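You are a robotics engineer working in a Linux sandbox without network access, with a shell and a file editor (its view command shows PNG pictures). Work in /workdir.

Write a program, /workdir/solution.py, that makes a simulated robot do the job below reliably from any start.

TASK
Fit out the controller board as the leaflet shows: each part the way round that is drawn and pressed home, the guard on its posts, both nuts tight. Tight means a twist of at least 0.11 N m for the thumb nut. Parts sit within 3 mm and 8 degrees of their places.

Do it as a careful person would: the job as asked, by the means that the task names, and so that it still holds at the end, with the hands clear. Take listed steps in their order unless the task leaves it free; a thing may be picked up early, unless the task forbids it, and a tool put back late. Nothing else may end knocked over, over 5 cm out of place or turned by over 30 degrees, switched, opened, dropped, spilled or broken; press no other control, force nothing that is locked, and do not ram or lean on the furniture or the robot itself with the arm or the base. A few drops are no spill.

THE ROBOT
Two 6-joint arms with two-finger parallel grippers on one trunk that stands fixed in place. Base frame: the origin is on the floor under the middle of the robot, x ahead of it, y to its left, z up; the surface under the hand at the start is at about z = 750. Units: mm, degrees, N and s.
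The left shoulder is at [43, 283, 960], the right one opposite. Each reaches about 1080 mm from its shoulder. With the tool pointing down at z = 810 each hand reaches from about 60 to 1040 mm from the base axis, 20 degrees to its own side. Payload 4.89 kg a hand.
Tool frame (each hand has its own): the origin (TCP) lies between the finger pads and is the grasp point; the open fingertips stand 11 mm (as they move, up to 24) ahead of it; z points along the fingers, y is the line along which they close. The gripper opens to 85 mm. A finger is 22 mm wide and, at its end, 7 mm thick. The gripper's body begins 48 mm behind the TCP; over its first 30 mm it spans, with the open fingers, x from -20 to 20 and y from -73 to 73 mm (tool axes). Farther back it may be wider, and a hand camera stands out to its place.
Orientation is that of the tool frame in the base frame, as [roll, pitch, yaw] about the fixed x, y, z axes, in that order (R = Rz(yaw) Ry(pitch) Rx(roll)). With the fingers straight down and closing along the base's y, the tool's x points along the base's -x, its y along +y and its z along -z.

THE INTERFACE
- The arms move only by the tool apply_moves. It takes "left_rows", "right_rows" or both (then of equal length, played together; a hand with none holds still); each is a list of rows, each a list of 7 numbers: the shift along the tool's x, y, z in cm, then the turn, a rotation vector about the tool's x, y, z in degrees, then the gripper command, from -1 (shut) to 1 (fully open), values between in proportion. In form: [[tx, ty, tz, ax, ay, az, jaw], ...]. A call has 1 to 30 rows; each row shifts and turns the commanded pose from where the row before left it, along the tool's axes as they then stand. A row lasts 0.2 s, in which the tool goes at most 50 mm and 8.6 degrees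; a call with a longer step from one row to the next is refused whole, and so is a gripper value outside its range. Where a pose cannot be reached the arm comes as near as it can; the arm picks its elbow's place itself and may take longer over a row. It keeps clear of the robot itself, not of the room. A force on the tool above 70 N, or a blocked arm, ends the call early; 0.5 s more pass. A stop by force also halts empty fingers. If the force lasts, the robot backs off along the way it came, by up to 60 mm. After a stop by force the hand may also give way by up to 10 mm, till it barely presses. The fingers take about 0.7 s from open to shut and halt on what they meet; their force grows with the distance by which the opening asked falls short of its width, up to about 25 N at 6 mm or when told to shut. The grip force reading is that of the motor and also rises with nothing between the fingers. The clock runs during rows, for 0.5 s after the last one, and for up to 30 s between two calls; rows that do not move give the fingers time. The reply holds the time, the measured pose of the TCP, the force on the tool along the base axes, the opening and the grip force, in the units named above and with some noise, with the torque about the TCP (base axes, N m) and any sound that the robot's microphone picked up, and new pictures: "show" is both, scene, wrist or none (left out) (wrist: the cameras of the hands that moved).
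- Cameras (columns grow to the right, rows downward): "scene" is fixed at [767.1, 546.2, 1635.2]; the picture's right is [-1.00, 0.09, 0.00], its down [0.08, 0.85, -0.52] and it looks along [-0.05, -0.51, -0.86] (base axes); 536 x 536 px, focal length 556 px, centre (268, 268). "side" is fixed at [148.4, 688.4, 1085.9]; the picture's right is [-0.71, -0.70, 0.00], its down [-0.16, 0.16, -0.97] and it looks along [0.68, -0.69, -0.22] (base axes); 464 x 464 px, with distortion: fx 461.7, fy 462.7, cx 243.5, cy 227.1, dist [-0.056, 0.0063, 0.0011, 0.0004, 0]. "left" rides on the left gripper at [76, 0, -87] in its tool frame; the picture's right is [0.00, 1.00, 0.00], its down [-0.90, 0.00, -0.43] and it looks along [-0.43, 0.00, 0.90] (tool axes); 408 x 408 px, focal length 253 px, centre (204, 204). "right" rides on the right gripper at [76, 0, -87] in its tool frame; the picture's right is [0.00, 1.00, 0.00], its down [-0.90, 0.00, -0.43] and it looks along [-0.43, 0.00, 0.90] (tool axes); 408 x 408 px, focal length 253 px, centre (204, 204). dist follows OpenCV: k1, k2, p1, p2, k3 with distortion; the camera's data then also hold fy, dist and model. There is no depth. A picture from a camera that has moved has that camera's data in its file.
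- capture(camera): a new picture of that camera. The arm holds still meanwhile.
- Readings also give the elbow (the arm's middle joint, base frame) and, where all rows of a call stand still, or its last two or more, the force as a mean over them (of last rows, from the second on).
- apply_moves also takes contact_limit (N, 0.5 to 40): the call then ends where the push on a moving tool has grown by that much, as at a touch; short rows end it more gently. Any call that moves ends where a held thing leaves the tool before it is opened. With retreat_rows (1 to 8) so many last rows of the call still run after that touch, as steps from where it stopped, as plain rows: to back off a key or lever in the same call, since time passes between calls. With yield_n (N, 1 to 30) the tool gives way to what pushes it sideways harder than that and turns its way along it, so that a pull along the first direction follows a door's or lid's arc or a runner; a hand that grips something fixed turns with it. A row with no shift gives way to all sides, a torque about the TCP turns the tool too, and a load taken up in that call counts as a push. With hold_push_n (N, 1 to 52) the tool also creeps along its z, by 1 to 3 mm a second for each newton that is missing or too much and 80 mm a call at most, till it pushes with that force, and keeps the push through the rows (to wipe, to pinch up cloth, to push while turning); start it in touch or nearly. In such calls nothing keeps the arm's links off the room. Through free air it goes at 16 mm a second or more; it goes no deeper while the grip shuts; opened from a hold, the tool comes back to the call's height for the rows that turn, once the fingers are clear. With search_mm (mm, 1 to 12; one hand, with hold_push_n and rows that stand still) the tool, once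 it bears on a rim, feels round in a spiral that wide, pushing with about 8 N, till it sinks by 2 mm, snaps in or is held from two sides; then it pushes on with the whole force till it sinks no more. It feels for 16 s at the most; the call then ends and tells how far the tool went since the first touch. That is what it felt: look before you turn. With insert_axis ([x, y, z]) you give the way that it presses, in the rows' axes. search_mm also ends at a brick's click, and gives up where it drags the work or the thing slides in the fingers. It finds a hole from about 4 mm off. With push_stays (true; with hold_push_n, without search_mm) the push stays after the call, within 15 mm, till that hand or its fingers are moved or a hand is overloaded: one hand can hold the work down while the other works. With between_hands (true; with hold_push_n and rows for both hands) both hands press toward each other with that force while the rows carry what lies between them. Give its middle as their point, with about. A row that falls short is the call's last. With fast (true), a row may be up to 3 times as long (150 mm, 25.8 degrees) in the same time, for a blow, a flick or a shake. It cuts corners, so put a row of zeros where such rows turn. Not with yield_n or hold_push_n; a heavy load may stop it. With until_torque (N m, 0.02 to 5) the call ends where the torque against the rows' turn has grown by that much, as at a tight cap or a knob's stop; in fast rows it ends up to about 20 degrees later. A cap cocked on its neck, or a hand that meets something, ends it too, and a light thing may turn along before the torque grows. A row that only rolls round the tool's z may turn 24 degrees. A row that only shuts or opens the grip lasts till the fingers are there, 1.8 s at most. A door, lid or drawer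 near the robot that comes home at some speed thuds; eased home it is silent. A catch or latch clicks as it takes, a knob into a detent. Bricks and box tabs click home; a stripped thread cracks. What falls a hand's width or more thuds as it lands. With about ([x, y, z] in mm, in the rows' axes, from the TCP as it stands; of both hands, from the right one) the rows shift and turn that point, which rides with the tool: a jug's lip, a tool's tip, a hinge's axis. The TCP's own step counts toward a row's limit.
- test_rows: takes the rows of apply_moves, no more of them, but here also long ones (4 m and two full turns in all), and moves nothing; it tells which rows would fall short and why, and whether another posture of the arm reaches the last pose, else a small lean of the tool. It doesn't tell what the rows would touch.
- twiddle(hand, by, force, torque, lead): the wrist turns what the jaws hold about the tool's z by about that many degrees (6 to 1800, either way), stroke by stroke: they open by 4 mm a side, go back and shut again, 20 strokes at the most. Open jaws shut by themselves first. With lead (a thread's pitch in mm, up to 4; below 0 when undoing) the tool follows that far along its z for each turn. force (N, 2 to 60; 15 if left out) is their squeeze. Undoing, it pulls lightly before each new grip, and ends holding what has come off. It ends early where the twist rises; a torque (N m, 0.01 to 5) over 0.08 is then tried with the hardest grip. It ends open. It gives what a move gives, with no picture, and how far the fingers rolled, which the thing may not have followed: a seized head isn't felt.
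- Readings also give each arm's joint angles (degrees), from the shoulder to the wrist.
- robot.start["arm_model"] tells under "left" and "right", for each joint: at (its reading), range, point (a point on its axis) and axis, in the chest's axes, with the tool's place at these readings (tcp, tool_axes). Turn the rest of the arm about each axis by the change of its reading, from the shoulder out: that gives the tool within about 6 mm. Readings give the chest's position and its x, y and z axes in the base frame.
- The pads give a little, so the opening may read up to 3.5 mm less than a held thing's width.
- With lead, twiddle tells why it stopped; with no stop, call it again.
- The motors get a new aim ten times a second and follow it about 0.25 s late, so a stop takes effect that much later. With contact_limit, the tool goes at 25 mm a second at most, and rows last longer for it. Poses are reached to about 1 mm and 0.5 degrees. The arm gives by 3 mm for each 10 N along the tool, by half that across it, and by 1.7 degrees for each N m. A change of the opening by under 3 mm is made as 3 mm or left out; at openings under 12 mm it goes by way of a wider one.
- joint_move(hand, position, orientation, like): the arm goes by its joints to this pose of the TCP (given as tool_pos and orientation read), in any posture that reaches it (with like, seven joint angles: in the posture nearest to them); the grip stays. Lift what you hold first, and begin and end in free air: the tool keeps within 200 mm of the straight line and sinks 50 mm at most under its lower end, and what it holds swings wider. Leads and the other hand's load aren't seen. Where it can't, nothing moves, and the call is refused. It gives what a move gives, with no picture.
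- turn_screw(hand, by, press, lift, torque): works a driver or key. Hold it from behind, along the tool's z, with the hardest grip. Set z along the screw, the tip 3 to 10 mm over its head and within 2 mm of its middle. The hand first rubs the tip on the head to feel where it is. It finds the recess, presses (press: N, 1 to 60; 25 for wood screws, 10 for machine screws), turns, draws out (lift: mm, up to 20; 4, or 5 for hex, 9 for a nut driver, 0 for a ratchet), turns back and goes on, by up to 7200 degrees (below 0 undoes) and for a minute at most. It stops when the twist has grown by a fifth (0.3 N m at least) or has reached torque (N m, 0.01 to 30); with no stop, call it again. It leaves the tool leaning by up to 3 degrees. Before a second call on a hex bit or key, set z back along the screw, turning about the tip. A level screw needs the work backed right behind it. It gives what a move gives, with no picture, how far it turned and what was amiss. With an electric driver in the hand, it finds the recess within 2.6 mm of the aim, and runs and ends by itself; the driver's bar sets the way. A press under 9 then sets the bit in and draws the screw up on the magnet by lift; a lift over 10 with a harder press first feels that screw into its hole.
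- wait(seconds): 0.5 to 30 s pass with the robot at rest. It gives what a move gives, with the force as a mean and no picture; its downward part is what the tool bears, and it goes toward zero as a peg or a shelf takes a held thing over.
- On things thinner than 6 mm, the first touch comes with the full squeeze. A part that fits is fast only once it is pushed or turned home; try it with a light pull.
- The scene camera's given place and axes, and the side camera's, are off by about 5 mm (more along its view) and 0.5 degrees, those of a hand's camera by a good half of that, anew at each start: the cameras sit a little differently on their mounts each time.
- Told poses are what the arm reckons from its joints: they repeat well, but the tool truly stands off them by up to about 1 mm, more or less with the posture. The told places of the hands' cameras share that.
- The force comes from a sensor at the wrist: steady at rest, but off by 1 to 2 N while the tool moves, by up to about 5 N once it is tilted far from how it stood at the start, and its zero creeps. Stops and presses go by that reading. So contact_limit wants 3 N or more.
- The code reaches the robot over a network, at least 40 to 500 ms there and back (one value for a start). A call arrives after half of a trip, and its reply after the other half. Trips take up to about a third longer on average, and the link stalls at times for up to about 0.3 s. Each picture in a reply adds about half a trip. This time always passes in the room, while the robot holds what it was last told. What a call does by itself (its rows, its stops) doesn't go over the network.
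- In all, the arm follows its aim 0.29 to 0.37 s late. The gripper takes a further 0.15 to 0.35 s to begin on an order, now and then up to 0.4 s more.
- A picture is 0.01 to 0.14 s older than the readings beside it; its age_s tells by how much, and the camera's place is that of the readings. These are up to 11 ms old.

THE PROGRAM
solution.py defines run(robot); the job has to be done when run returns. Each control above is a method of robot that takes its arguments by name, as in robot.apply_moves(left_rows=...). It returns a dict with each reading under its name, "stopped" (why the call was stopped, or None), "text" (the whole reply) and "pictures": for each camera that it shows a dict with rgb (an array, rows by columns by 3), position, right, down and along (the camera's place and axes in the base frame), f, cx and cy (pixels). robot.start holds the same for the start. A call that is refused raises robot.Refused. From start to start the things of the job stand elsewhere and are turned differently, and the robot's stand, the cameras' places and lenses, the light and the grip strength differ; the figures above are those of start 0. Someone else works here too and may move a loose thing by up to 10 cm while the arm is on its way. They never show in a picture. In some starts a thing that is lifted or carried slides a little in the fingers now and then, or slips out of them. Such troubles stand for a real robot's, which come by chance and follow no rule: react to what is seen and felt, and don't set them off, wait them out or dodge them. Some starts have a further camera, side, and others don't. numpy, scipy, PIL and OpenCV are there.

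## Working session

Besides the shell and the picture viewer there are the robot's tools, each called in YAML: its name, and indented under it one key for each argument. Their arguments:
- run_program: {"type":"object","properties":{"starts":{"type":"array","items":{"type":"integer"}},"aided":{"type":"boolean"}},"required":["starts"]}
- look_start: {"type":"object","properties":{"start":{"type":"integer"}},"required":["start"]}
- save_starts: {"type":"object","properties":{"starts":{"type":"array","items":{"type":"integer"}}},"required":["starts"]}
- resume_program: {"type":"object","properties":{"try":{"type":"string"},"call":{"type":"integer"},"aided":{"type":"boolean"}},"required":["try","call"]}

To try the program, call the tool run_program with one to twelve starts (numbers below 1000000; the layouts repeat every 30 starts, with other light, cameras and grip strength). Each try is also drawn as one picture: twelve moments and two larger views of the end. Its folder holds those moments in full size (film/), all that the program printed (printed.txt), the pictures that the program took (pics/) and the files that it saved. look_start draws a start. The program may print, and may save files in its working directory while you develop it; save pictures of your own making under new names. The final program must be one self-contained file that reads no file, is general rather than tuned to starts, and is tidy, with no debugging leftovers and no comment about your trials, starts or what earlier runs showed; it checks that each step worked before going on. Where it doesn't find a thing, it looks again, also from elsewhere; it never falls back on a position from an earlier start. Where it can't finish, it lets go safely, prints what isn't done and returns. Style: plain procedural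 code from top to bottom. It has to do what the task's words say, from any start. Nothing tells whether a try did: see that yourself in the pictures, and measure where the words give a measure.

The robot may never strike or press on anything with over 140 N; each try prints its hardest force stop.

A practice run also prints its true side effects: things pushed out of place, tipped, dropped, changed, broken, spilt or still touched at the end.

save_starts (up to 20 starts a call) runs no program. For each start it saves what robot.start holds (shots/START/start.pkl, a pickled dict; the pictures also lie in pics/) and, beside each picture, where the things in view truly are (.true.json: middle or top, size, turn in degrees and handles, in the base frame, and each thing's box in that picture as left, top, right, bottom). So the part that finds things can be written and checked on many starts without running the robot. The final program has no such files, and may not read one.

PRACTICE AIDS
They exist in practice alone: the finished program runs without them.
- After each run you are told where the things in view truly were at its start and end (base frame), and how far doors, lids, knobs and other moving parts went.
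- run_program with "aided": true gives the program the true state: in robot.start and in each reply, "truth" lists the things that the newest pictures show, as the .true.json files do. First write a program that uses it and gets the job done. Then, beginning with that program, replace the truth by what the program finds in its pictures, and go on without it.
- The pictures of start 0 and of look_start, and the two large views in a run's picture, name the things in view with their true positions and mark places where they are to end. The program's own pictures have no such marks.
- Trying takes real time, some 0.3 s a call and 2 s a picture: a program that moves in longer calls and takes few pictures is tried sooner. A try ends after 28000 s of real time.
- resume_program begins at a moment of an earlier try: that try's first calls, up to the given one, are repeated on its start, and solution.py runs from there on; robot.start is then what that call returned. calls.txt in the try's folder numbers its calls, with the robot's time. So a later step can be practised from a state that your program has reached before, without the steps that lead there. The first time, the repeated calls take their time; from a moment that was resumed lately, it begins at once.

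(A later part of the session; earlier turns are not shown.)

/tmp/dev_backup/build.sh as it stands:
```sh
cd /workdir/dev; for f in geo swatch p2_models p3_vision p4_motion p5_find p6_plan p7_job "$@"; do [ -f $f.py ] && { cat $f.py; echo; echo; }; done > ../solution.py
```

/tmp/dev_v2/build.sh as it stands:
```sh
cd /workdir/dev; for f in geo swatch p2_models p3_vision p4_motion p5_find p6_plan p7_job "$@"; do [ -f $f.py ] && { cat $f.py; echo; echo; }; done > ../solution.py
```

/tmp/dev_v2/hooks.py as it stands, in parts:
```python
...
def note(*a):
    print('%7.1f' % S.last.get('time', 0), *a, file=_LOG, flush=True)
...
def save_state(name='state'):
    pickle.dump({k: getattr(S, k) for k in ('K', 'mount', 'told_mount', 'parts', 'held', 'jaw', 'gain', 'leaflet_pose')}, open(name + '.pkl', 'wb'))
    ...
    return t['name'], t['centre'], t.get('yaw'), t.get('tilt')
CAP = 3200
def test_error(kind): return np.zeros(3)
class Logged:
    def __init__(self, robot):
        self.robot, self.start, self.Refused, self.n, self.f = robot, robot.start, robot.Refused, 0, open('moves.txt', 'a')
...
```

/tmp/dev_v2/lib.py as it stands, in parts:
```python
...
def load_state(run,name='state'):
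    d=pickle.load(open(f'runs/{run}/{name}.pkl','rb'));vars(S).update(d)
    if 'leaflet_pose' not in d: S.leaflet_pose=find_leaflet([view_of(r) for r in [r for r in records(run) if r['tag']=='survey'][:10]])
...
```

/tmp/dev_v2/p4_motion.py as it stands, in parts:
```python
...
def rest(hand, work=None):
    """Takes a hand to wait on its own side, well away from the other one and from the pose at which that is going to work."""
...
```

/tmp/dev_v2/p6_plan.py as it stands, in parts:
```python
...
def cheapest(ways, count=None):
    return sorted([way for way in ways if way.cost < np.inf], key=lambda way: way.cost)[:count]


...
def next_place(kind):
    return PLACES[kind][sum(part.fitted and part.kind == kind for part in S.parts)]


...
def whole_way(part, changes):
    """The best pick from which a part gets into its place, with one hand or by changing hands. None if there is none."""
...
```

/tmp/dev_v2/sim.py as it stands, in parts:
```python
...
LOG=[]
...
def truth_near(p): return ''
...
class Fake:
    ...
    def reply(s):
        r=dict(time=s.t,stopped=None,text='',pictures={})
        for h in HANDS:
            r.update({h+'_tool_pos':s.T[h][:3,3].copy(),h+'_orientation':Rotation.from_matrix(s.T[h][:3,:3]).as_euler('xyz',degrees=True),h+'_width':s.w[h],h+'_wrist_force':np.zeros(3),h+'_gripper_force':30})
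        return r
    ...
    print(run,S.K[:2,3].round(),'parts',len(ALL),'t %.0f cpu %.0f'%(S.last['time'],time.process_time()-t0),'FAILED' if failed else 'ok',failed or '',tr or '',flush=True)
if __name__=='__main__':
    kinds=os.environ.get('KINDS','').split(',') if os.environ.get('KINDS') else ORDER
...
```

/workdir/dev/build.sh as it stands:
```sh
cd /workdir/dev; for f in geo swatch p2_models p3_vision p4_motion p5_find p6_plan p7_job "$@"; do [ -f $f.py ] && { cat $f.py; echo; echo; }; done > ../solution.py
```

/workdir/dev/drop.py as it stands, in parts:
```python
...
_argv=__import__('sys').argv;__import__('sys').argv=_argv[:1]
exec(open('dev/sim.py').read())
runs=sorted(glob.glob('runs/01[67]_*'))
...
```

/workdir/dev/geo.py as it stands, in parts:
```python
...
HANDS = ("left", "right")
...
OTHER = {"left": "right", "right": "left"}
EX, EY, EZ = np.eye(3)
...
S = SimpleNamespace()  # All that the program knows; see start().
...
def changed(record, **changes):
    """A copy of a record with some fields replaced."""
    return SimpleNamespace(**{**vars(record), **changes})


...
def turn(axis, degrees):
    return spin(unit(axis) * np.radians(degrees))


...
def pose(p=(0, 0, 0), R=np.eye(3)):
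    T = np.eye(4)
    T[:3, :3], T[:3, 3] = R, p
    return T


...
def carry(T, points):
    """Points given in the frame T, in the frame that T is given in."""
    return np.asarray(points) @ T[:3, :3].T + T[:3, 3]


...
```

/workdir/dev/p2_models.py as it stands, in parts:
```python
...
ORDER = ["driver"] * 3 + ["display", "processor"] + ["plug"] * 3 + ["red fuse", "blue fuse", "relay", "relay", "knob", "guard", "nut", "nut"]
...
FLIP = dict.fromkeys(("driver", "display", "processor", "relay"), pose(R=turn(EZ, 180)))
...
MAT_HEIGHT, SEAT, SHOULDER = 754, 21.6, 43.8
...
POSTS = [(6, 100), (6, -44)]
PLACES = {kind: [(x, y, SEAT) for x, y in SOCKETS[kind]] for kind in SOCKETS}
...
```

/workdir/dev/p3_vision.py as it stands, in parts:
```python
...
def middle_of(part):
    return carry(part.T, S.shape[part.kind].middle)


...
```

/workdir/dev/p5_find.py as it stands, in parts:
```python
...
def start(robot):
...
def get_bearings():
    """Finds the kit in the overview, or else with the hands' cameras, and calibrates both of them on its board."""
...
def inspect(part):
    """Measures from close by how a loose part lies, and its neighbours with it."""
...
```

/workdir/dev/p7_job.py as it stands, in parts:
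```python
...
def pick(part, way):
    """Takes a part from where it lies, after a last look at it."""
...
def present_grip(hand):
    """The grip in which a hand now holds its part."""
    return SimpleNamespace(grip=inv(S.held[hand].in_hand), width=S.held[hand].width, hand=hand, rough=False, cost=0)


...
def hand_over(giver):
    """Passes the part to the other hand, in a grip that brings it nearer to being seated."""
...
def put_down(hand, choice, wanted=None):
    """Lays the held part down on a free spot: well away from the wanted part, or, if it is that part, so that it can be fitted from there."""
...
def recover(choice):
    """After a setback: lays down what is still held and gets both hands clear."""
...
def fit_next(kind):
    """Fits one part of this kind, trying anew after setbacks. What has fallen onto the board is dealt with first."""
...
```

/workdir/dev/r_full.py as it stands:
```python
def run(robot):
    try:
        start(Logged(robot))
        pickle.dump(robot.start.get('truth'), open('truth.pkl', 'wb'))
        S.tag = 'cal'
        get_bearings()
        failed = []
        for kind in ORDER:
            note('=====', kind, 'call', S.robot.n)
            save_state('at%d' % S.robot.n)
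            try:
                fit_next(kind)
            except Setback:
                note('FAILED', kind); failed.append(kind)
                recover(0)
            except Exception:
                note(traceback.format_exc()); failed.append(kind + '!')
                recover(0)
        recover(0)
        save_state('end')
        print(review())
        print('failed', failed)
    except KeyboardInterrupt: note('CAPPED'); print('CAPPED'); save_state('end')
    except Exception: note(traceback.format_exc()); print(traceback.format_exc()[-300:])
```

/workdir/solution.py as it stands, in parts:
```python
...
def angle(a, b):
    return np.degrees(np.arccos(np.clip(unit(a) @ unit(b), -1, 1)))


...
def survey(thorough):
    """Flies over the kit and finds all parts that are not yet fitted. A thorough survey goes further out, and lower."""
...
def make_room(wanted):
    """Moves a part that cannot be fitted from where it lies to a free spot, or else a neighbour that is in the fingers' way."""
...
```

```bash
cd /workdir; export OMP_NUM_THREADS=1; cat > dev/r_test.py <<'E'
def turn_over(kind):
    global seats
    real = seats
    def under(part, ways, spare=0):
        return cheapest([changed(way, hand=hand, cost=way.cost) for way in ways if way.grip[2, 2] > 0.94 and abs(way.grip[2, 1]) < .1 and np.linalg.norm(carry(way.grip, 20 * EZ)[:2]) < 8 and way.width > 18 for hand in HANDS])
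    part = max((p for p in S.parts if p.kind == kind and not p.fitted), key=lambda p: p.score)
    inspect(part)
    seats = under
    try:
        way = whole_way(part, 2)
        if way is None:
            note('NO FLIP PLAN'); return
        pick(part, way); hand = way.hand
        for _ in range(3):
            if under(part, [present_grip(hand)]): break
            hand_over(hand); hand = OTHER[hand]
    finally:
        seats = real
    put_down(hand, 0)
    note('FLIPPED', kind, part.T[:3, 2], middle_of(part))
    rest(hand)

def run(robot):
    try:
        start(Logged(robot))
        S.tag = 'cal'
        get_bearings()
        for kind in ['driver'] * 3:
            note('=====', kind, 'call', S.robot.n); save_state('at%d' % S.robot.n)
            fit_next(kind)
        PLACES['nut'] = [(x, y, SHOULDER) for x, y in POSTS]
        for kind in ('knob', 'nut', 'nut'):
            note('===== flip', kind, 'call', S.robot.n); save_state('at%d' % S.robot.n)
            try:
                if kind == 'nut':
                    up = [p for p in S.parts if p.kind == kind and p.T[2, 2] < -.7]
                    for p in up: p.score = 0
                turn_over(kind)
            except Setback as e:
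                note('FLIP SETBACK', e); recover(0)
        S.lost = True
        for kind in ('knob', 'nut'):
            note('=====', kind, 'call', S.robot.n); save_state('at%d' % S.robot.n)
            try: fit_next(kind)
            except Setback as e:
                note('FAILED', e); recover(0)
        for p in S.parts:
            if p.kind == 'nut' and not p.fitted: inspect(p)
        recover(0); save_state('end')
    except KeyboardInterrupt: note('CAPPED'); print('CAPPED'); save_state('end')
    except Exception: note(traceback.format_exc()); print(traceback.format_exc()[-300:])
E
sed -i 's/^CAP = 3200/CAP = 1900/' dev/hooks.py
cat > /tmp/st.py <<'E'
src=open('dev/sim.py').read().split("if __name__")[0];exec(src)
exec(open('dev/r_test.py').read().split('def run(')[0])
for run in sys.argv[1:]:
    load_state(run);ALL=list(S.parts);S.lost=False;S.snaps=0;S.held=dict.fromkeys(HANDS);S.jaw=dict.fromkeys(HANDS,85.)
    S.robot=Fake();S.last=S.robot.reply();LOG.clear()
    for kind in('knob','nut'):
        try:
            turn_over(kind);fit_next(kind)
        except Exception as e: print('ERR',kind,repr(e));traceback.print_exc();S.held=dict.fromkeys(HANDS);S.robot.__init__();S.last=S.robot.reply()
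    print(run,S.last['time'],[l[:60] for l in LOG if l.startswith(('FLIP','NO','SETB','take','SEATED','STAG'))])
E
timeout 550 python /tmp/st.py 018_start75 018_start88
```

```text
018_start75 249.10000000000022 ['NO FLIP PLAN', 'SEATED knob  wanted [ 730.75 -142.27  784.51]', 'NO FLIP PLAN', 'SEATED nut  wanted [776.9   49.7  808.41]']
018_start88 339.89999999999964 ['take 19.6 [0.26 0.   0.97] [-0.97  0.    4.38] 11.1', 'FLIPPED knob [ 0.  0. -1.] [619.74 -50.02 761.81]', 'take 19.6 [ 0.   -0.5  -0.87] [  0.   -10.15  14.42] 20.6', 'SEATED knob  wanted [679.75 -42.11 784.11]', 'NO FLIP PLAN', 'SEATED nut  wanted [726.04 149.82 808.01]']
```

```bash
cd /workdir; export OMP_NUM_THREADS=1; timeout 560 python dev/sim.py 018_start76 018_start86 018_start91 017_start71
```

```text
018_start76 [770.  51.] parts 16 t 1290 cpu 116 ok  
018_start86 [870.  50.] parts 16 t 1306 cpu 102 ok  
018_start91 [820.  50.] parts 16 t 1281 cpu 98 ok  
017_start71 [720.  49.] parts 16 t 1293 cpu 122 ok  {'STAGING red fuse': 1}
```

```bash
cd /workdir; export OMP_NUM_THREADS=1; cat > /tmp/st2.py <<'E'
src=open('dev/sim.py').read().split("if __name__")[0];exec(src)
for run in sys.argv[1:]:
  for kind in('knob','nut'):
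    load_state(run);ALL=list(S.parts);S.lost=False;S.snaps=0;S.held=dict.fromkeys(HANDS);S.jaw=dict.fromkeys(HANDS,85.)
    S.robot=Fake();S.last=S.robot.reply();LOG.clear();t0=time.process_time()
    for p in S.parts:
        if ORDER.index(p.kind)<ORDER.index(kind):
            p.T=S.K@pose(next_place(p.kind));p.fitted=True
    for p in S.parts:
        if p.kind==kind:
            m=middle_of(p);p.T=pose([m[0],m[1],S.K[2,3]+{'knob':15.5,'nut':11.8}[kind]],turn(EX,180))
    try: fit_next(kind)
    except Exception as e: print('ERR',kind,repr(e))
    print(run,S.K[:2,3].round(),kind,round(S.last['time']),'cpu',round(time.process_time()-t0),[l[:50] for l in LOG if l.startswith(('FLIP','NO','SETB','take','SEATED','STAG','NUDGE','plan'))],flush=True)
E
(timeout 550 python /tmp/st2.py 018_start75 018_start88 018_start86 > /tmp/ra.txt 2>&1 &) ; timeout 550 python /tmp/st2.py 018_start76 018_start91 017_start71; sleep 10; cat /tmp/ra.txt
```

```text
018_start76 [770.  51.] knob 72 cpu 29 ['plan knob right 19.6 10 [-0.71  0.    0.71] [-9.4 ', 'take 19.6 [-0.26  0.   -0.97] [ 0.97  0.   11.62] ', 'SEATED knob  wanted [730.29 -41.11 782.92]']
018_start76 [770.  51.] nut 414 cpu 102 ['STAGING nut left False 19.4 10 12.5', 'STAGING nut left False 19.4 10 13.0', 'STAGING nut right False 19.4 10 10.3', 'plan nut left 19.4 10 [-0.97  0.   -0.26] [-5.39  ', 'take 19.4 [ 0.   -0.87  0.5 ] [ 0.   -7.73  0.46] ', 'take 19.4 [ 0.  0. -1.] [0.  0.  4.8] 6.9', 'SEATED nut  wanted [775.88 150.98 806.82]']
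018_start91 [820.  50.] knob 74 cpu 18 ['plan knob right 19.6 10 [0.5  0.   0.87] [-0.24  0', 'take 19.6 [ 0.5   0.   -0.87] [ 7.52  0.   14.98] ', 'SEATED knob  wanted [779.9  -41.99 783.38]']
018_start91 [820.  50.] nut 414 cpu 100 ['STAGING nut left False 19.4 10 11.7', 'STAGING nut right False 19.4 10 13.0', 'STAGING nut right False 19.4 10 10.3', 'plan nut left 19.4 10 [ 0. -1.  0.] [ 0.   -3.2  1', 'take 19.4 [-0.87  0.    0.5 ] [-10.02   0.    -0.5', 'take 19.4 [ 0. -0. -1.] [ 0.  -0.   3.3] 6.0', 'SEATED nut  wanted [825.82 150.03 807.28]']
017_start71 [720.  49.] knob 74 cpu 20 ['plan knob left 19.6 10 [0.   0.71 0.71] [0.   9.75', 'take 19.6 [ 0.    0.26 -0.97] [ 0.   -0.45  9.69] ', 'SEATED knob  wanted [679.49 -42.6  784.03]']
017_start71 [720.  49.] nut 396 cpu 91 ['STAGING nut left False 19.4 10 12.9', 'STAGING nut left False 19.4 10 9.6', 'STAGING nut right False 19.4 10 10.3', 'STAGING nut right False 19.4 6.5 17.8', 'plan nut right 19.4 10 [ 0. -0. -1.] [ 0.  -0.   3', 'SEATED nut  wanted [725.52 149.4  807.93]']
018_start75 [771. -50.] knob 67 cpu 25 ['plan knob right 19.6 10 [-0.5   0.    0.87] [0.24 ', 'take 19.6 [-0.5   0.   -0.87] [-10.15   0.    14.4', 'SEATED knob  wanted [ 730.75 -142.27  784.51]']
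018_start75 [771. -50.] nut 426 cpu 144 ['STAGING nut right False 19.4 10 9.8', 'STAGING nut left False 19.4 10 12.9', 'STAGING nut left False 19.4 6.5 17.7', 'plan nut right 19.4 10 [ 0.97  0.   -0.26] [ 5.39 ', 'take 19.4 [0.   0.87 0.5 ] [0.   9.02 1.21] 18.5', 'take 19.4 [ 0.  0. -1.] [0.  0.  4.8] 6.8', 'SEATED nut  wanted [776.9   49.7  808.41]']
018_start88 [720.  50.] knob 75 cpu 26 ['plan knob left 19.6 10 [0.71 0.   0.71] [9.4  0.  ', 'take 19.6 [ 0.26  0.   -0.97] [-0.97  0.   11.62] ', 'SEATED knob  wanted [679.75 -42.11 784.11]']
018_start88 [720.  50.] nut 393 cpu 101 ['STAGING nut right False 19.4 10 12.9', 'STAGING nut left False 19.4 10 12.9', 'STAGING nut right False 19.4 10 10.1', 'STAGING nut right False 19.4 6.5 17.8', 'plan nut right 19.4 10 [ 0.  0. -1.] [0.  0.  3.3]', 'SEATED nut  wanted [726.04 149.82 808.01]']
018_start86 [870.  50.] knob 82 cpu 18 ['plan knob left 19.6 10 [0.71 0.   0.71] [8.34 0.  ', 'take 19.6 [ 0.26  0.   -0.97] [-0.84  0.   11.14] ', 'SEATED knob  wanted [829.88 -41.8  784.27]']
```

```bash
cd /workdir; grep -h "inspect nut" runs/01[5-8]*/log.txt | awk '{for(i=1;i<=NF;i++) if($i=="tilt") t=$(i+1); if (t>5) print}' | cut -c1-220 | head -30; grep -h "inspect nut" runs/018*/log.txt | head -3 | cut -c1-220
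```

```text
  201.8 inspect nut left [642.15 118.54 756.9 ] moved [ 0.23  0.98 -0.24] 9.7 tilt 6.1 score 0.77 0.28 ('thumb nut', [642.0, 118.0, 756.0], 154.0, 4)
  152.5 inspect nut left [544.32  22.46 758.16] moved [0.07 0.11 0.41] 3.9 tilt 28.4 score 0.74 0.29 ('thumb nut', [544.0, 23.0, 758.0], 104.0, 24)
  233.1 inspect nut left [594.85 336.31 757.7 ] moved [ 0.16 -1.17  0.55] 12.6 tilt 23.9 score 0.68 0.24 ('thumb nut', [595.0, 337.0, 758.0], -95.0, 27)
  117.1 inspect nut right [ 888.33 -316.22  745.14] moved [  2.05  18.09 -21.68] 154.2 tilt 77.4 score 0.14 0.28 ('relay', [762.0, -326.0, 761.0], 54.0, 96)
 2120.9 inspect nut left [690.29  55.19 754.78] moved [-3.2  -0.6  -0.07] 12.5 tilt 9.9 score 0.8 0.29 ('thumb nut', [690.0, 54.0, 756.0], 3.0, 0)
 1536.6 inspect nut right [ 645.9  -286.13  758.32] moved [-1.65 -0.62 -0.02] 3.3 tilt 37.1 score 0.82 0.29 ('thumb nut', [646.0, -286.0, 758.0], 166.0, 36)
 1760.0 inspect nut left [857.3  150.72 756.66] moved [-1.86 -1.4   0.53] 7.4 tilt 7.4 score 1.03 0.38 ('thumb nut', [858.0, 150.0, 756.0], -38.0, 5)
 1562.0 inspect nut right [ 889.8  -172.92  756.31] moved [ 11.34 -15.87  -5.36] 28.1 tilt 80.7 score 0.16 0.17 ('relay', [818.0, 66.0, 786.0], -90.0, 0)
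 1777.5 inspect nut left [745.88 119.38 758.58] moved [-0.68 -0.38  0.52] 7.2 tilt 31.7 score 0.67 0.23 ('thumb nut', [746.0, 119.0, 758.0], 141.0, 36)
 2007.2 inspect nut left [644.39 118.8  756.35] moved [ 0.73  0.37 -0.23] 7.2 tilt 7.2 score 0.81 0.27 ('thumb nut', [644.0, 118.0, 756.0], 154.0, 5)
 1850.3 inspect nut left [544.89  21.51 757.17] moved [0.3  0.1  0.29] 4.3 tilt 28.6 score 0.66 0.25 ('thumb nut', [545.0, 22.0, 758.0], 100.0, 32)
 1510.6 inspect nut left [545.62 327.78 757.97] moved [ 0.01 -0.15 -0.39] 4.6 tilt 36.6 score 0.74 0.26 ('thumb nut', [546.0, 328.0, 758.0], 14.0, 37)
 1712.0 inspect nut left [582.78  40.07 764.01] moved [ 0.61 -0.36  0.33] 2.3 tilt 90.9 score 0.65 0.22 ('thumb nut', [583.0, 40.0, 764.0], -89.0, 90)
 1679.0 inspect nut left [694.9   87.4  755.67] moved [ 1.24  0.08 -0.28] 1.5 tilt 5.5 score 0.66 0.24 ('thumb nut', [694.0, 88.0, 756.0], 171.0, 5)
 1378.0 inspect nut left [806.92 280.46 755.86] moved [-0.62  0.39 -0.07] 0.5 tilt 6.4 score 0.91 0.35 ('thumb nut', [807.0, 281.0, 756.0], -11.0, 5)
 1691.5 inspect nut left [595.81 335.81 757.02] moved [ 0.29 -0.51 -0.01] 4.0 tilt 26.4 score 0.7 0.24 ('thumb nut', [595.0, 336.0, 758.0], -100.0, 29)
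 1366.8 inspect nut left [545.71 169.07 758.27] moved [-0.42 -0.6  -0.32] 0.6 tilt 29.6 score 0.91 0.32 ('thumb nut', [545.0, 169.0, 758.0], -80.0, 31)
 1501.9 inspect nut left [644.85  80.22 757.96] moved [-0.56  1.06  0.17] 0.6 tilt 38.1 score 0.71 0.26 ('thumb nut', [646.0, 81.0, 758.0], -169.0, 37)
 1816.0 inspect nut right [646.31  -1.42 758.21] moved [-0.    0.08  0.13] 1.7 tilt 37.8 score 0.9 0.33 ('thumb nut', [646.0, -1.0, 758.0], 38.0, 37)
 1627.6 inspect nut left [644.11 117.98 756.48] moved [ 0.94 -0.5  -0.04] 6.8 tilt 6.8 score 0.76 0.28 ('thumb nut', [644.0, 118.0, 756.0], 154.0, 5)
 2352.0 inspect nut left [545.85  22.06 756.7 ] moved [ 0.13  0.1  -1.68] 6.3 tilt 32.3 score 0.6 0.23 ('thumb nut', [546.0, 22.0, 758.0], 99.0, 35)
 1682.7 inspect nut left [546.05 328.54 757.81] moved [-0.86 -0.59  0.97] 2.4 tilt 36.7 score 0.73 0.27 ('thumb nut', [546.0, 329.0, 758.0], 22.0, 37)
 1593.1 inspect nut right [674.77 -84.49 759.85] moved [ 0.14 -0.05  0.14] 0.0 tilt 0.0 score 1.03 0.36 ('thumb nut', [674.0, -85.0, 760.0], -11.0, 0)
 1816.0 inspect nut right [646.31  -1.42 758.21] moved [-0.    0.08  0.13] 1.7 tilt 37.8 score 0.9 0.33 ('thumb nut', [646.0, -1.0, 758.0], 38.0, 37)
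 1870.2 inspect nut left [671.78  49.71 759.09] moved [-0.44  0.35 -1.12] 0.0 tilt 0.0 score 0.94 0.3 ('thumb nut', [671.0, 49.0, 760.0], 160.0, 0)
```

```bash
cd /workdir; export OMP_NUM_THREADS=1; cat > dev/r_test.py <<'E'
def turn_over(kind):
    for _ in range(4):
        try:
            if S.lost: survey(False)
            part = min((p for p in S.parts if p.kind == kind and not p.fitted), key=lambda p: (-p.tries, p.T[2, 2]))
            part.tries = 1
            inspect(part)
            t = truth_near(middle_of(part))
            if (t[3] if t else angle(part.T[:3, 2], EZ)) > 160:
                note('FLIPPED', kind); return
            part.T = part.T @ FLIP[kind]
            try: make_room(part)
            finally: part.T = part.T @ FLIP[kind]
        except Setback as e:
            note('FLIP SETBACK', e); recover(0)

def run(robot):
    try:
        start(Logged(robot))
        S.tag = 'cal'
        get_bearings()
        for kind in ['driver'] * 3:
            note('=====', kind, 'call', S.robot.n); save_state('at%d' % S.robot.n)
            fit_next(kind)
        PLACES['nut'] = [(x, y, SHOULDER) for x, y in POSTS]
        for kind in ('knob', 'nut'):
            note('===== flip', kind, 'call', S.robot.n); save_state('at%d' % S.robot.n)
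            turn_over(kind)
            recover(0)
            survey(False)
            if kind == 'nut':
                for p in S.parts:
                    if p.kind == 'nut':
                        inspect(p); t = truth_near(middle_of(p))
                        if t and t[3] < 60: p.kind, p.tries = 'knob', 5
            note('=====', kind, 'call', S.robot.n); save_state('at%d' % S.robot.n)
            try: fit_next(kind)
            except Setback as e:
                note('FAILED', e); recover(0)
        recover(0); save_state('end')
    except KeyboardInterrupt: note('CAPPED'); print('CAPPED'); save_state('end')
    except Exception: note(traceback.format_exc()); print(traceback.format_exc()[-300:])
E
cat > /tmp/st.py <<'E'
src=open('dev/sim.py').read().split("if __name__")[0];exec(src)
exec(open('dev/r_test.py').read().split('def run(')[0])
for run in sys.argv[1:]:
    load_state(run);ALL=list(S.parts);S.lost=False;S.snaps=0;S.held=dict.fromkeys(HANDS);S.jaw=dict.fromkeys(HANDS,85.)
    S.robot=Fake();S.last=S.robot.reply();LOG.clear()
    for kind in('knob','nut'):
        try:
            turn_over(kind)
        except Exception as e: print('ERR',kind,repr(e));traceback.print_exc();S.held=dict.fromkeys(HANDS);S.robot.__init__();S.last=S.robot.reply()
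    print(run,S.last['time'],[l[:60] for l in LOG if l.startswith(('FLIP','NO','SETB','take','SEATED','STAG'))])
E
timeout 550 python /tmp/st.py 018_start75 018_start88; bash dev/build.sh hooks r_test; python -c "import ast;ast.parse(open('solution.py').read())"
```

```text
018_start75 182.69999999999902 ['STAGING knob right False 19.6 10 8.8', 'STAGING knob left False 19.6 10 9.5', 'FLIPPED knob', 'STAGING nut left False 19.4 10 9.7', 'STAGING nut right False 19.4 10 10.9', 'FLIPPED nut']
018_start88 179.2999999999991 ['STAGING knob right False 19.6 10 8.8', 'STAGING knob right False 19.6 10 9.3', 'FLIPPED knob', 'STAGING nut left False 19.4 10 10.4', 'STAGING nut right False 19.4 10 10.3', 'FLIPPED nut']
```

run_program:
  starts: [131,161,98,99]
  aided: true

```text
start 131: the program ran to its end; ended at 1363 s after 398 calls; force stops 0; side effects: none; picture: runs/021_start131/film.png
truly, at the start (base frame, mm): driver guard middle [715.0, -225.0, 768.0], turned 0.0 degrees; processor module middle [813.0, 368.0, 759.0], turned 53.0 degrees; display module middle [590.0, 330.0, 759.0], turned -152.0 degrees; driver module middle [578.0, 209.0, 762.0], turned -111.0 degrees; driver module middle [745.0, 302.0, 761.0], turned 137.0 degrees; driver module middle [661.0, 295.0, 761.0], turned -139.0 degrees; terminal plug middle [642.0, 373.0, 759.0], turned -140.0 degrees; terminal plug middle [611.0, 2.0, 760.0], turned -25.0 degrees; terminal plug middle [764.0, 335.0, 769.0], turned -90.0 degrees; red fuse middle [592.0, 88.0, 755.0], turned -180.0 degrees; blue fuse middle [613.0, -75.0, 757.0], turned -8.0 degrees; relay middle [748.0, -96.0, 762.0], turned -97.0 degrees; relay middle [675.0, -285.0, 760.0], turned 127.0 degrees;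 speed knob middle [641.0, 211.0, 762.0], turned -53.0 degrees; thumb nut middle [807.0, 281.0, 756.0], turned -7.0 degrees; thumb nut middle [618.0, 137.0, 760.0], turned -65.0 degrees
truly, at the end (base frame, mm): driver guard middle [715.0, -226.0, 768.0], turned 0.0 degrees; processor module middle [818.0, 356.0, 759.0], turned 39.0 degrees; display module middle [591.0, 330.0, 759.0], turned -152.0 degrees; driver module middle [726.0, 37.0, 782.0], turned -90.0 degrees; driver module middle [726.0, 117.0, 782.0], turned -90.0 degrees; driver module middle [726.0, 77.0, 782.0], turned -90.0 degrees; terminal plug middle [642.0, 375.0, 759.0], turned -139.0 degrees; terminal plug middle [611.0, 1.0, 760.0], turned -25.0 degrees; terminal plug middle [764.0, 334.0, 769.0], turned -90.0 degrees; red fuse middle [591.0, 88.0, 755.0], turned -180.0 degrees; blue fuse middle [613.0, -76.0, 757.0], turned -2.0 degrees; relay middle [748.0, -97.0, 762.0], turned -97.0 degrees; relay middle [675.0, -285.0, 760.0], turned 125.0 degrees; speed knob middle [680.0, -43.0, 784.0], turned -17.0 degrees; thumb nut middle [806.0, 281.0, 756.0], turned -11.0 degrees; thumb nut middle [726.0, 149.0, 808.0], turned 23.0 degrees
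Trying again: the nut has slipped.

start 161: the program ran to its end; ended at 1763 s after 631 calls; force stops 0; side effects: none; picture: runs/021_start161/film.png
truly, at the start (base frame, mm): driver guard middle [715.0, -225.0, 768.0], turned 0.0 degrees; processor module middle [813.0, 368.0, 759.0], turned 53.0 degrees; display module middle [590.0, 330.0, 759.0], turned -152.0 degrees; driver module middle [578.0, 209.0, 762.0], turned -111.0 degrees; driver module middle [745.0, 302.0, 761.0], turned 137.0 degrees; driver module middle [661.0, 295.0, 761.0], turned -139.0 degrees; terminal plug middle [642.0, 373.0, 759.0], turned -140.0 degrees; terminal plug middle [611.0, 2.0, 760.0], turned -25.0 degrees; terminal plug middle [764.0, 335.0, 769.0], turned -90.0 degrees; red fuse middle [592.0, 88.0, 755.0], turned -180.0 degrees; blue fuse middle [613.0, -75.0, 757.0], turned -8.0 degrees; relay middle [748.0, -96.0, 762.0], turned -97.0 degrees; relay middle [675.0, -285.0, 760.0], turned 127.0 degrees; speed knob middle [641.0, 211.0, 762.0], turned -53.0 degrees; thumb nut middle [807.0, 281.0, 756.0], turned -7.0 degrees; thumb nut middle [618.0, 137.0, 760.0], turned -65.0 degrees
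truly, at the end (base frame, mm): driver guard middle [715.0, -225.0, 768.0], turned 1.0 degrees; processor module middle [821.0, 357.0, 757.0], turned 42.0 degrees; display module middle [585.0, 329.0, 759.0], turned -149.0 degrees; driver module middle [726.0, 48.0, 787.0], turned -90.0 degrees; driver module middle [726.0, 128.0, 789.0], turned -90.0 degrees; driver module middle [726.0, 89.0, 788.0], turned -90.0 degrees; terminal plug middle [637.0, 376.0, 759.0], turned -146.0 degrees; terminal plug middle [609.0, 1.0, 760.0], turned -24.0 degrees; terminal plug middle [757.0, 336.0, 769.0], turned -89.0 degrees; red fuse middle [588.0, 88.0, 755.0], turned -179.0 degrees; blue fuse middle [611.0, -76.0, 757.0], turned -3.0 degrees; relay middle [747.0, -95.0, 762.0], turned -96.0 degrees; relay middle [675.0, -286.0, 760.0], turned 124.0 degrees; speed knob middle [679.0, -31.0, 785.0], turned 98.0 degrees; thumb nut middle [709.0, -170.0, 760.0], turned -9.0 degrees; thumb nut middle [614.0, 136.0, 760.0], turned -64.0 degrees
Trying again: the nut does not go in.
Trying again: the board is not where it was.
Trying again: the board is not where it was.
Trying again: the board is not where it was.
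Trying again: the board is not where it was.
Trying again: the board is not where it was.
Trying again: the board is not where it was.
Trying again: the board is not where it was.
Trying again: the board is not where it was.
Trying again: the board is not where it was.
Trying again: the board is not where it was.
Trying again: the board is not where it was.
Trying again: the board is not where it was.
Trying again: the board is not where it was.
Trying again: the board is not where it was.

start 98: the program ran to its end; ended at 1141 s after 354 calls; force stops 0; side effects: none; picture: runs/021_start98/film.png
truly, at the start (base frame, mm): driver guard middle [865.0, -275.0, 768.0], turned 0.0 degrees; processor module middle [808.0, 226.0, 763.0], turned 65.0 degrees; display module middle [959.0, 308.0, 759.0], turned -17.0 degrees; driver module middle [814.0, 285.0, 761.0], turned -95.0 degrees; driver module middle [893.0, 299.0, 761.0], turned -113.0 degrees; driver module middle [854.0, 285.0, 771.0], turned -90.0 degrees; terminal plug middle [768.0, -32.0, 760.0], turned 75.0 degrees; terminal plug middle [974.0, 201.0, 756.0], turned -91.0 degrees; terminal plug middle [902.0, 255.0, 760.0], turned -77.0 degrees; red fuse middle [858.0, -198.0, 757.0], turned 30.0 degrees; blue fuse middle [767.0, -318.0, 757.0], turned -80.0 degrees; relay middle [815.0, -213.0, 762.0], turned -178.0 degrees; relay middle [926.0, -227.0, 762.0], turned -48.0 degrees; speed knob middle [745.0, -88.0, 761.0], turned 132.0 degrees; thumb nut middle [740.0, 8.0, 756.0], turned -167.0 degrees; thumb nut middle [760.0, -168.0, 760.0], turned 72.0 degrees
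truly, at the end (base frame, mm): driver guard middle [866.0, -272.0, 768.0], turned 0.0 degrees; processor module middle [811.0, 230.0, 761.0], turned 67.0 degrees; display module middle [969.0, 311.0, 758.0], turned -19.0 degrees; driver module middle [877.0, -9.0, 782.0], turned -90.0 degrees; driver module middle [878.0, 71.0, 782.0], turned -90.0 degrees; driver module middle [877.0, 31.0, 782.0], turned -90.0 degrees; terminal plug middle [769.0, -29.0, 760.0], turned 75.0 degrees; terminal plug middle [974.0, 201.0, 756.0], turned -91.0 degrees; terminal plug middle [903.0, 257.0, 760.0], turned -77.0 degrees; red fuse middle [859.0, -195.0, 757.0], turned 29.0 degrees; blue fuse middle [768.0, -315.0, 757.0], turned -79.0 degrees; relay middle [822.0, -162.0, 762.0], turned -179.0 degrees; relay middle [926.0, -224.0, 762.0], turned -48.0 degrees; speed knob middle [831.0, -89.0, 784.0], turned -19.0 degrees; thumb nut middle [740.0, 8.0, 756.0], turned -167.0 degrees; thumb nut middle [877.0, 103.0, 808.0], turned -71.0 degrees

start 99: the program ran to its end; ended at 1869 s after 705 calls; force stops 0; side effects: ct processor on the floor; ct relay on the floor; picture: runs/021_start99/film.png
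truly, at the start (base frame, mm): driver guard middle [765.0, -225.0, 768.0], turned 0.0 degrees; processor module middle [647.0, -29.0, 761.0], turned 14.0 degrees; display module middle [656.0, 337.0, 759.0], turned -172.0 degrees; driver module middle [817.0, 358.0, 761.0], turned -177.0 degrees; driver module middle [707.0, 364.0, 761.0], turned -89.0 degrees; driver module middle [711.0, 273.0, 761.0], turned 58.0 degrees; terminal plug middle [664.0, 11.0, 760.0], turned -46.0 degrees; terminal plug middle [860.0, 374.0, 756.0], turned 108.0 degrees; terminal plug middle [861.0, 265.0, 758.0], turned 140.0 degrees; red fuse middle [848.0, -273.0, 754.0], turned -25.0 degrees; blue fuse middle [680.0, -154.0, 757.0], turned 21.0 degrees; relay middle [641.0, -90.0, 760.0], turned -32.0 degrees; relay middle [698.0, -91.0, 762.0], turned 169.0 degrees; speed knob middle [668.0, 66.0, 762.0], turned 140.0 degrees; thumb nut middle [660.0, 287.0, 760.0], turned 175.0 degrees; thumb nut middle [656.0, 178.0, 760.0], turned -48.0 degrees
truly, at the end (base frame, mm): 
Trying again: the other hand cannot take the nut.
Trying again: the board is not where it was.
Trying again: the board is not where it was.
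Trying again: the board is not where it was.
Trying again: the board is not where it was.
Trying again: the board is not where it was.
Trying again: the board is not where it was.
Trying again: the board is not where it was.
Trying again: the board is not where it was.
Trying again: the board is not where it was.
Trying again: the board is not where it was.
Trying again: the board is not where it was.
Trying again: the board is not where it was.
Trying again: the board is not where it was.
Trying again: the board is not where it was.
```

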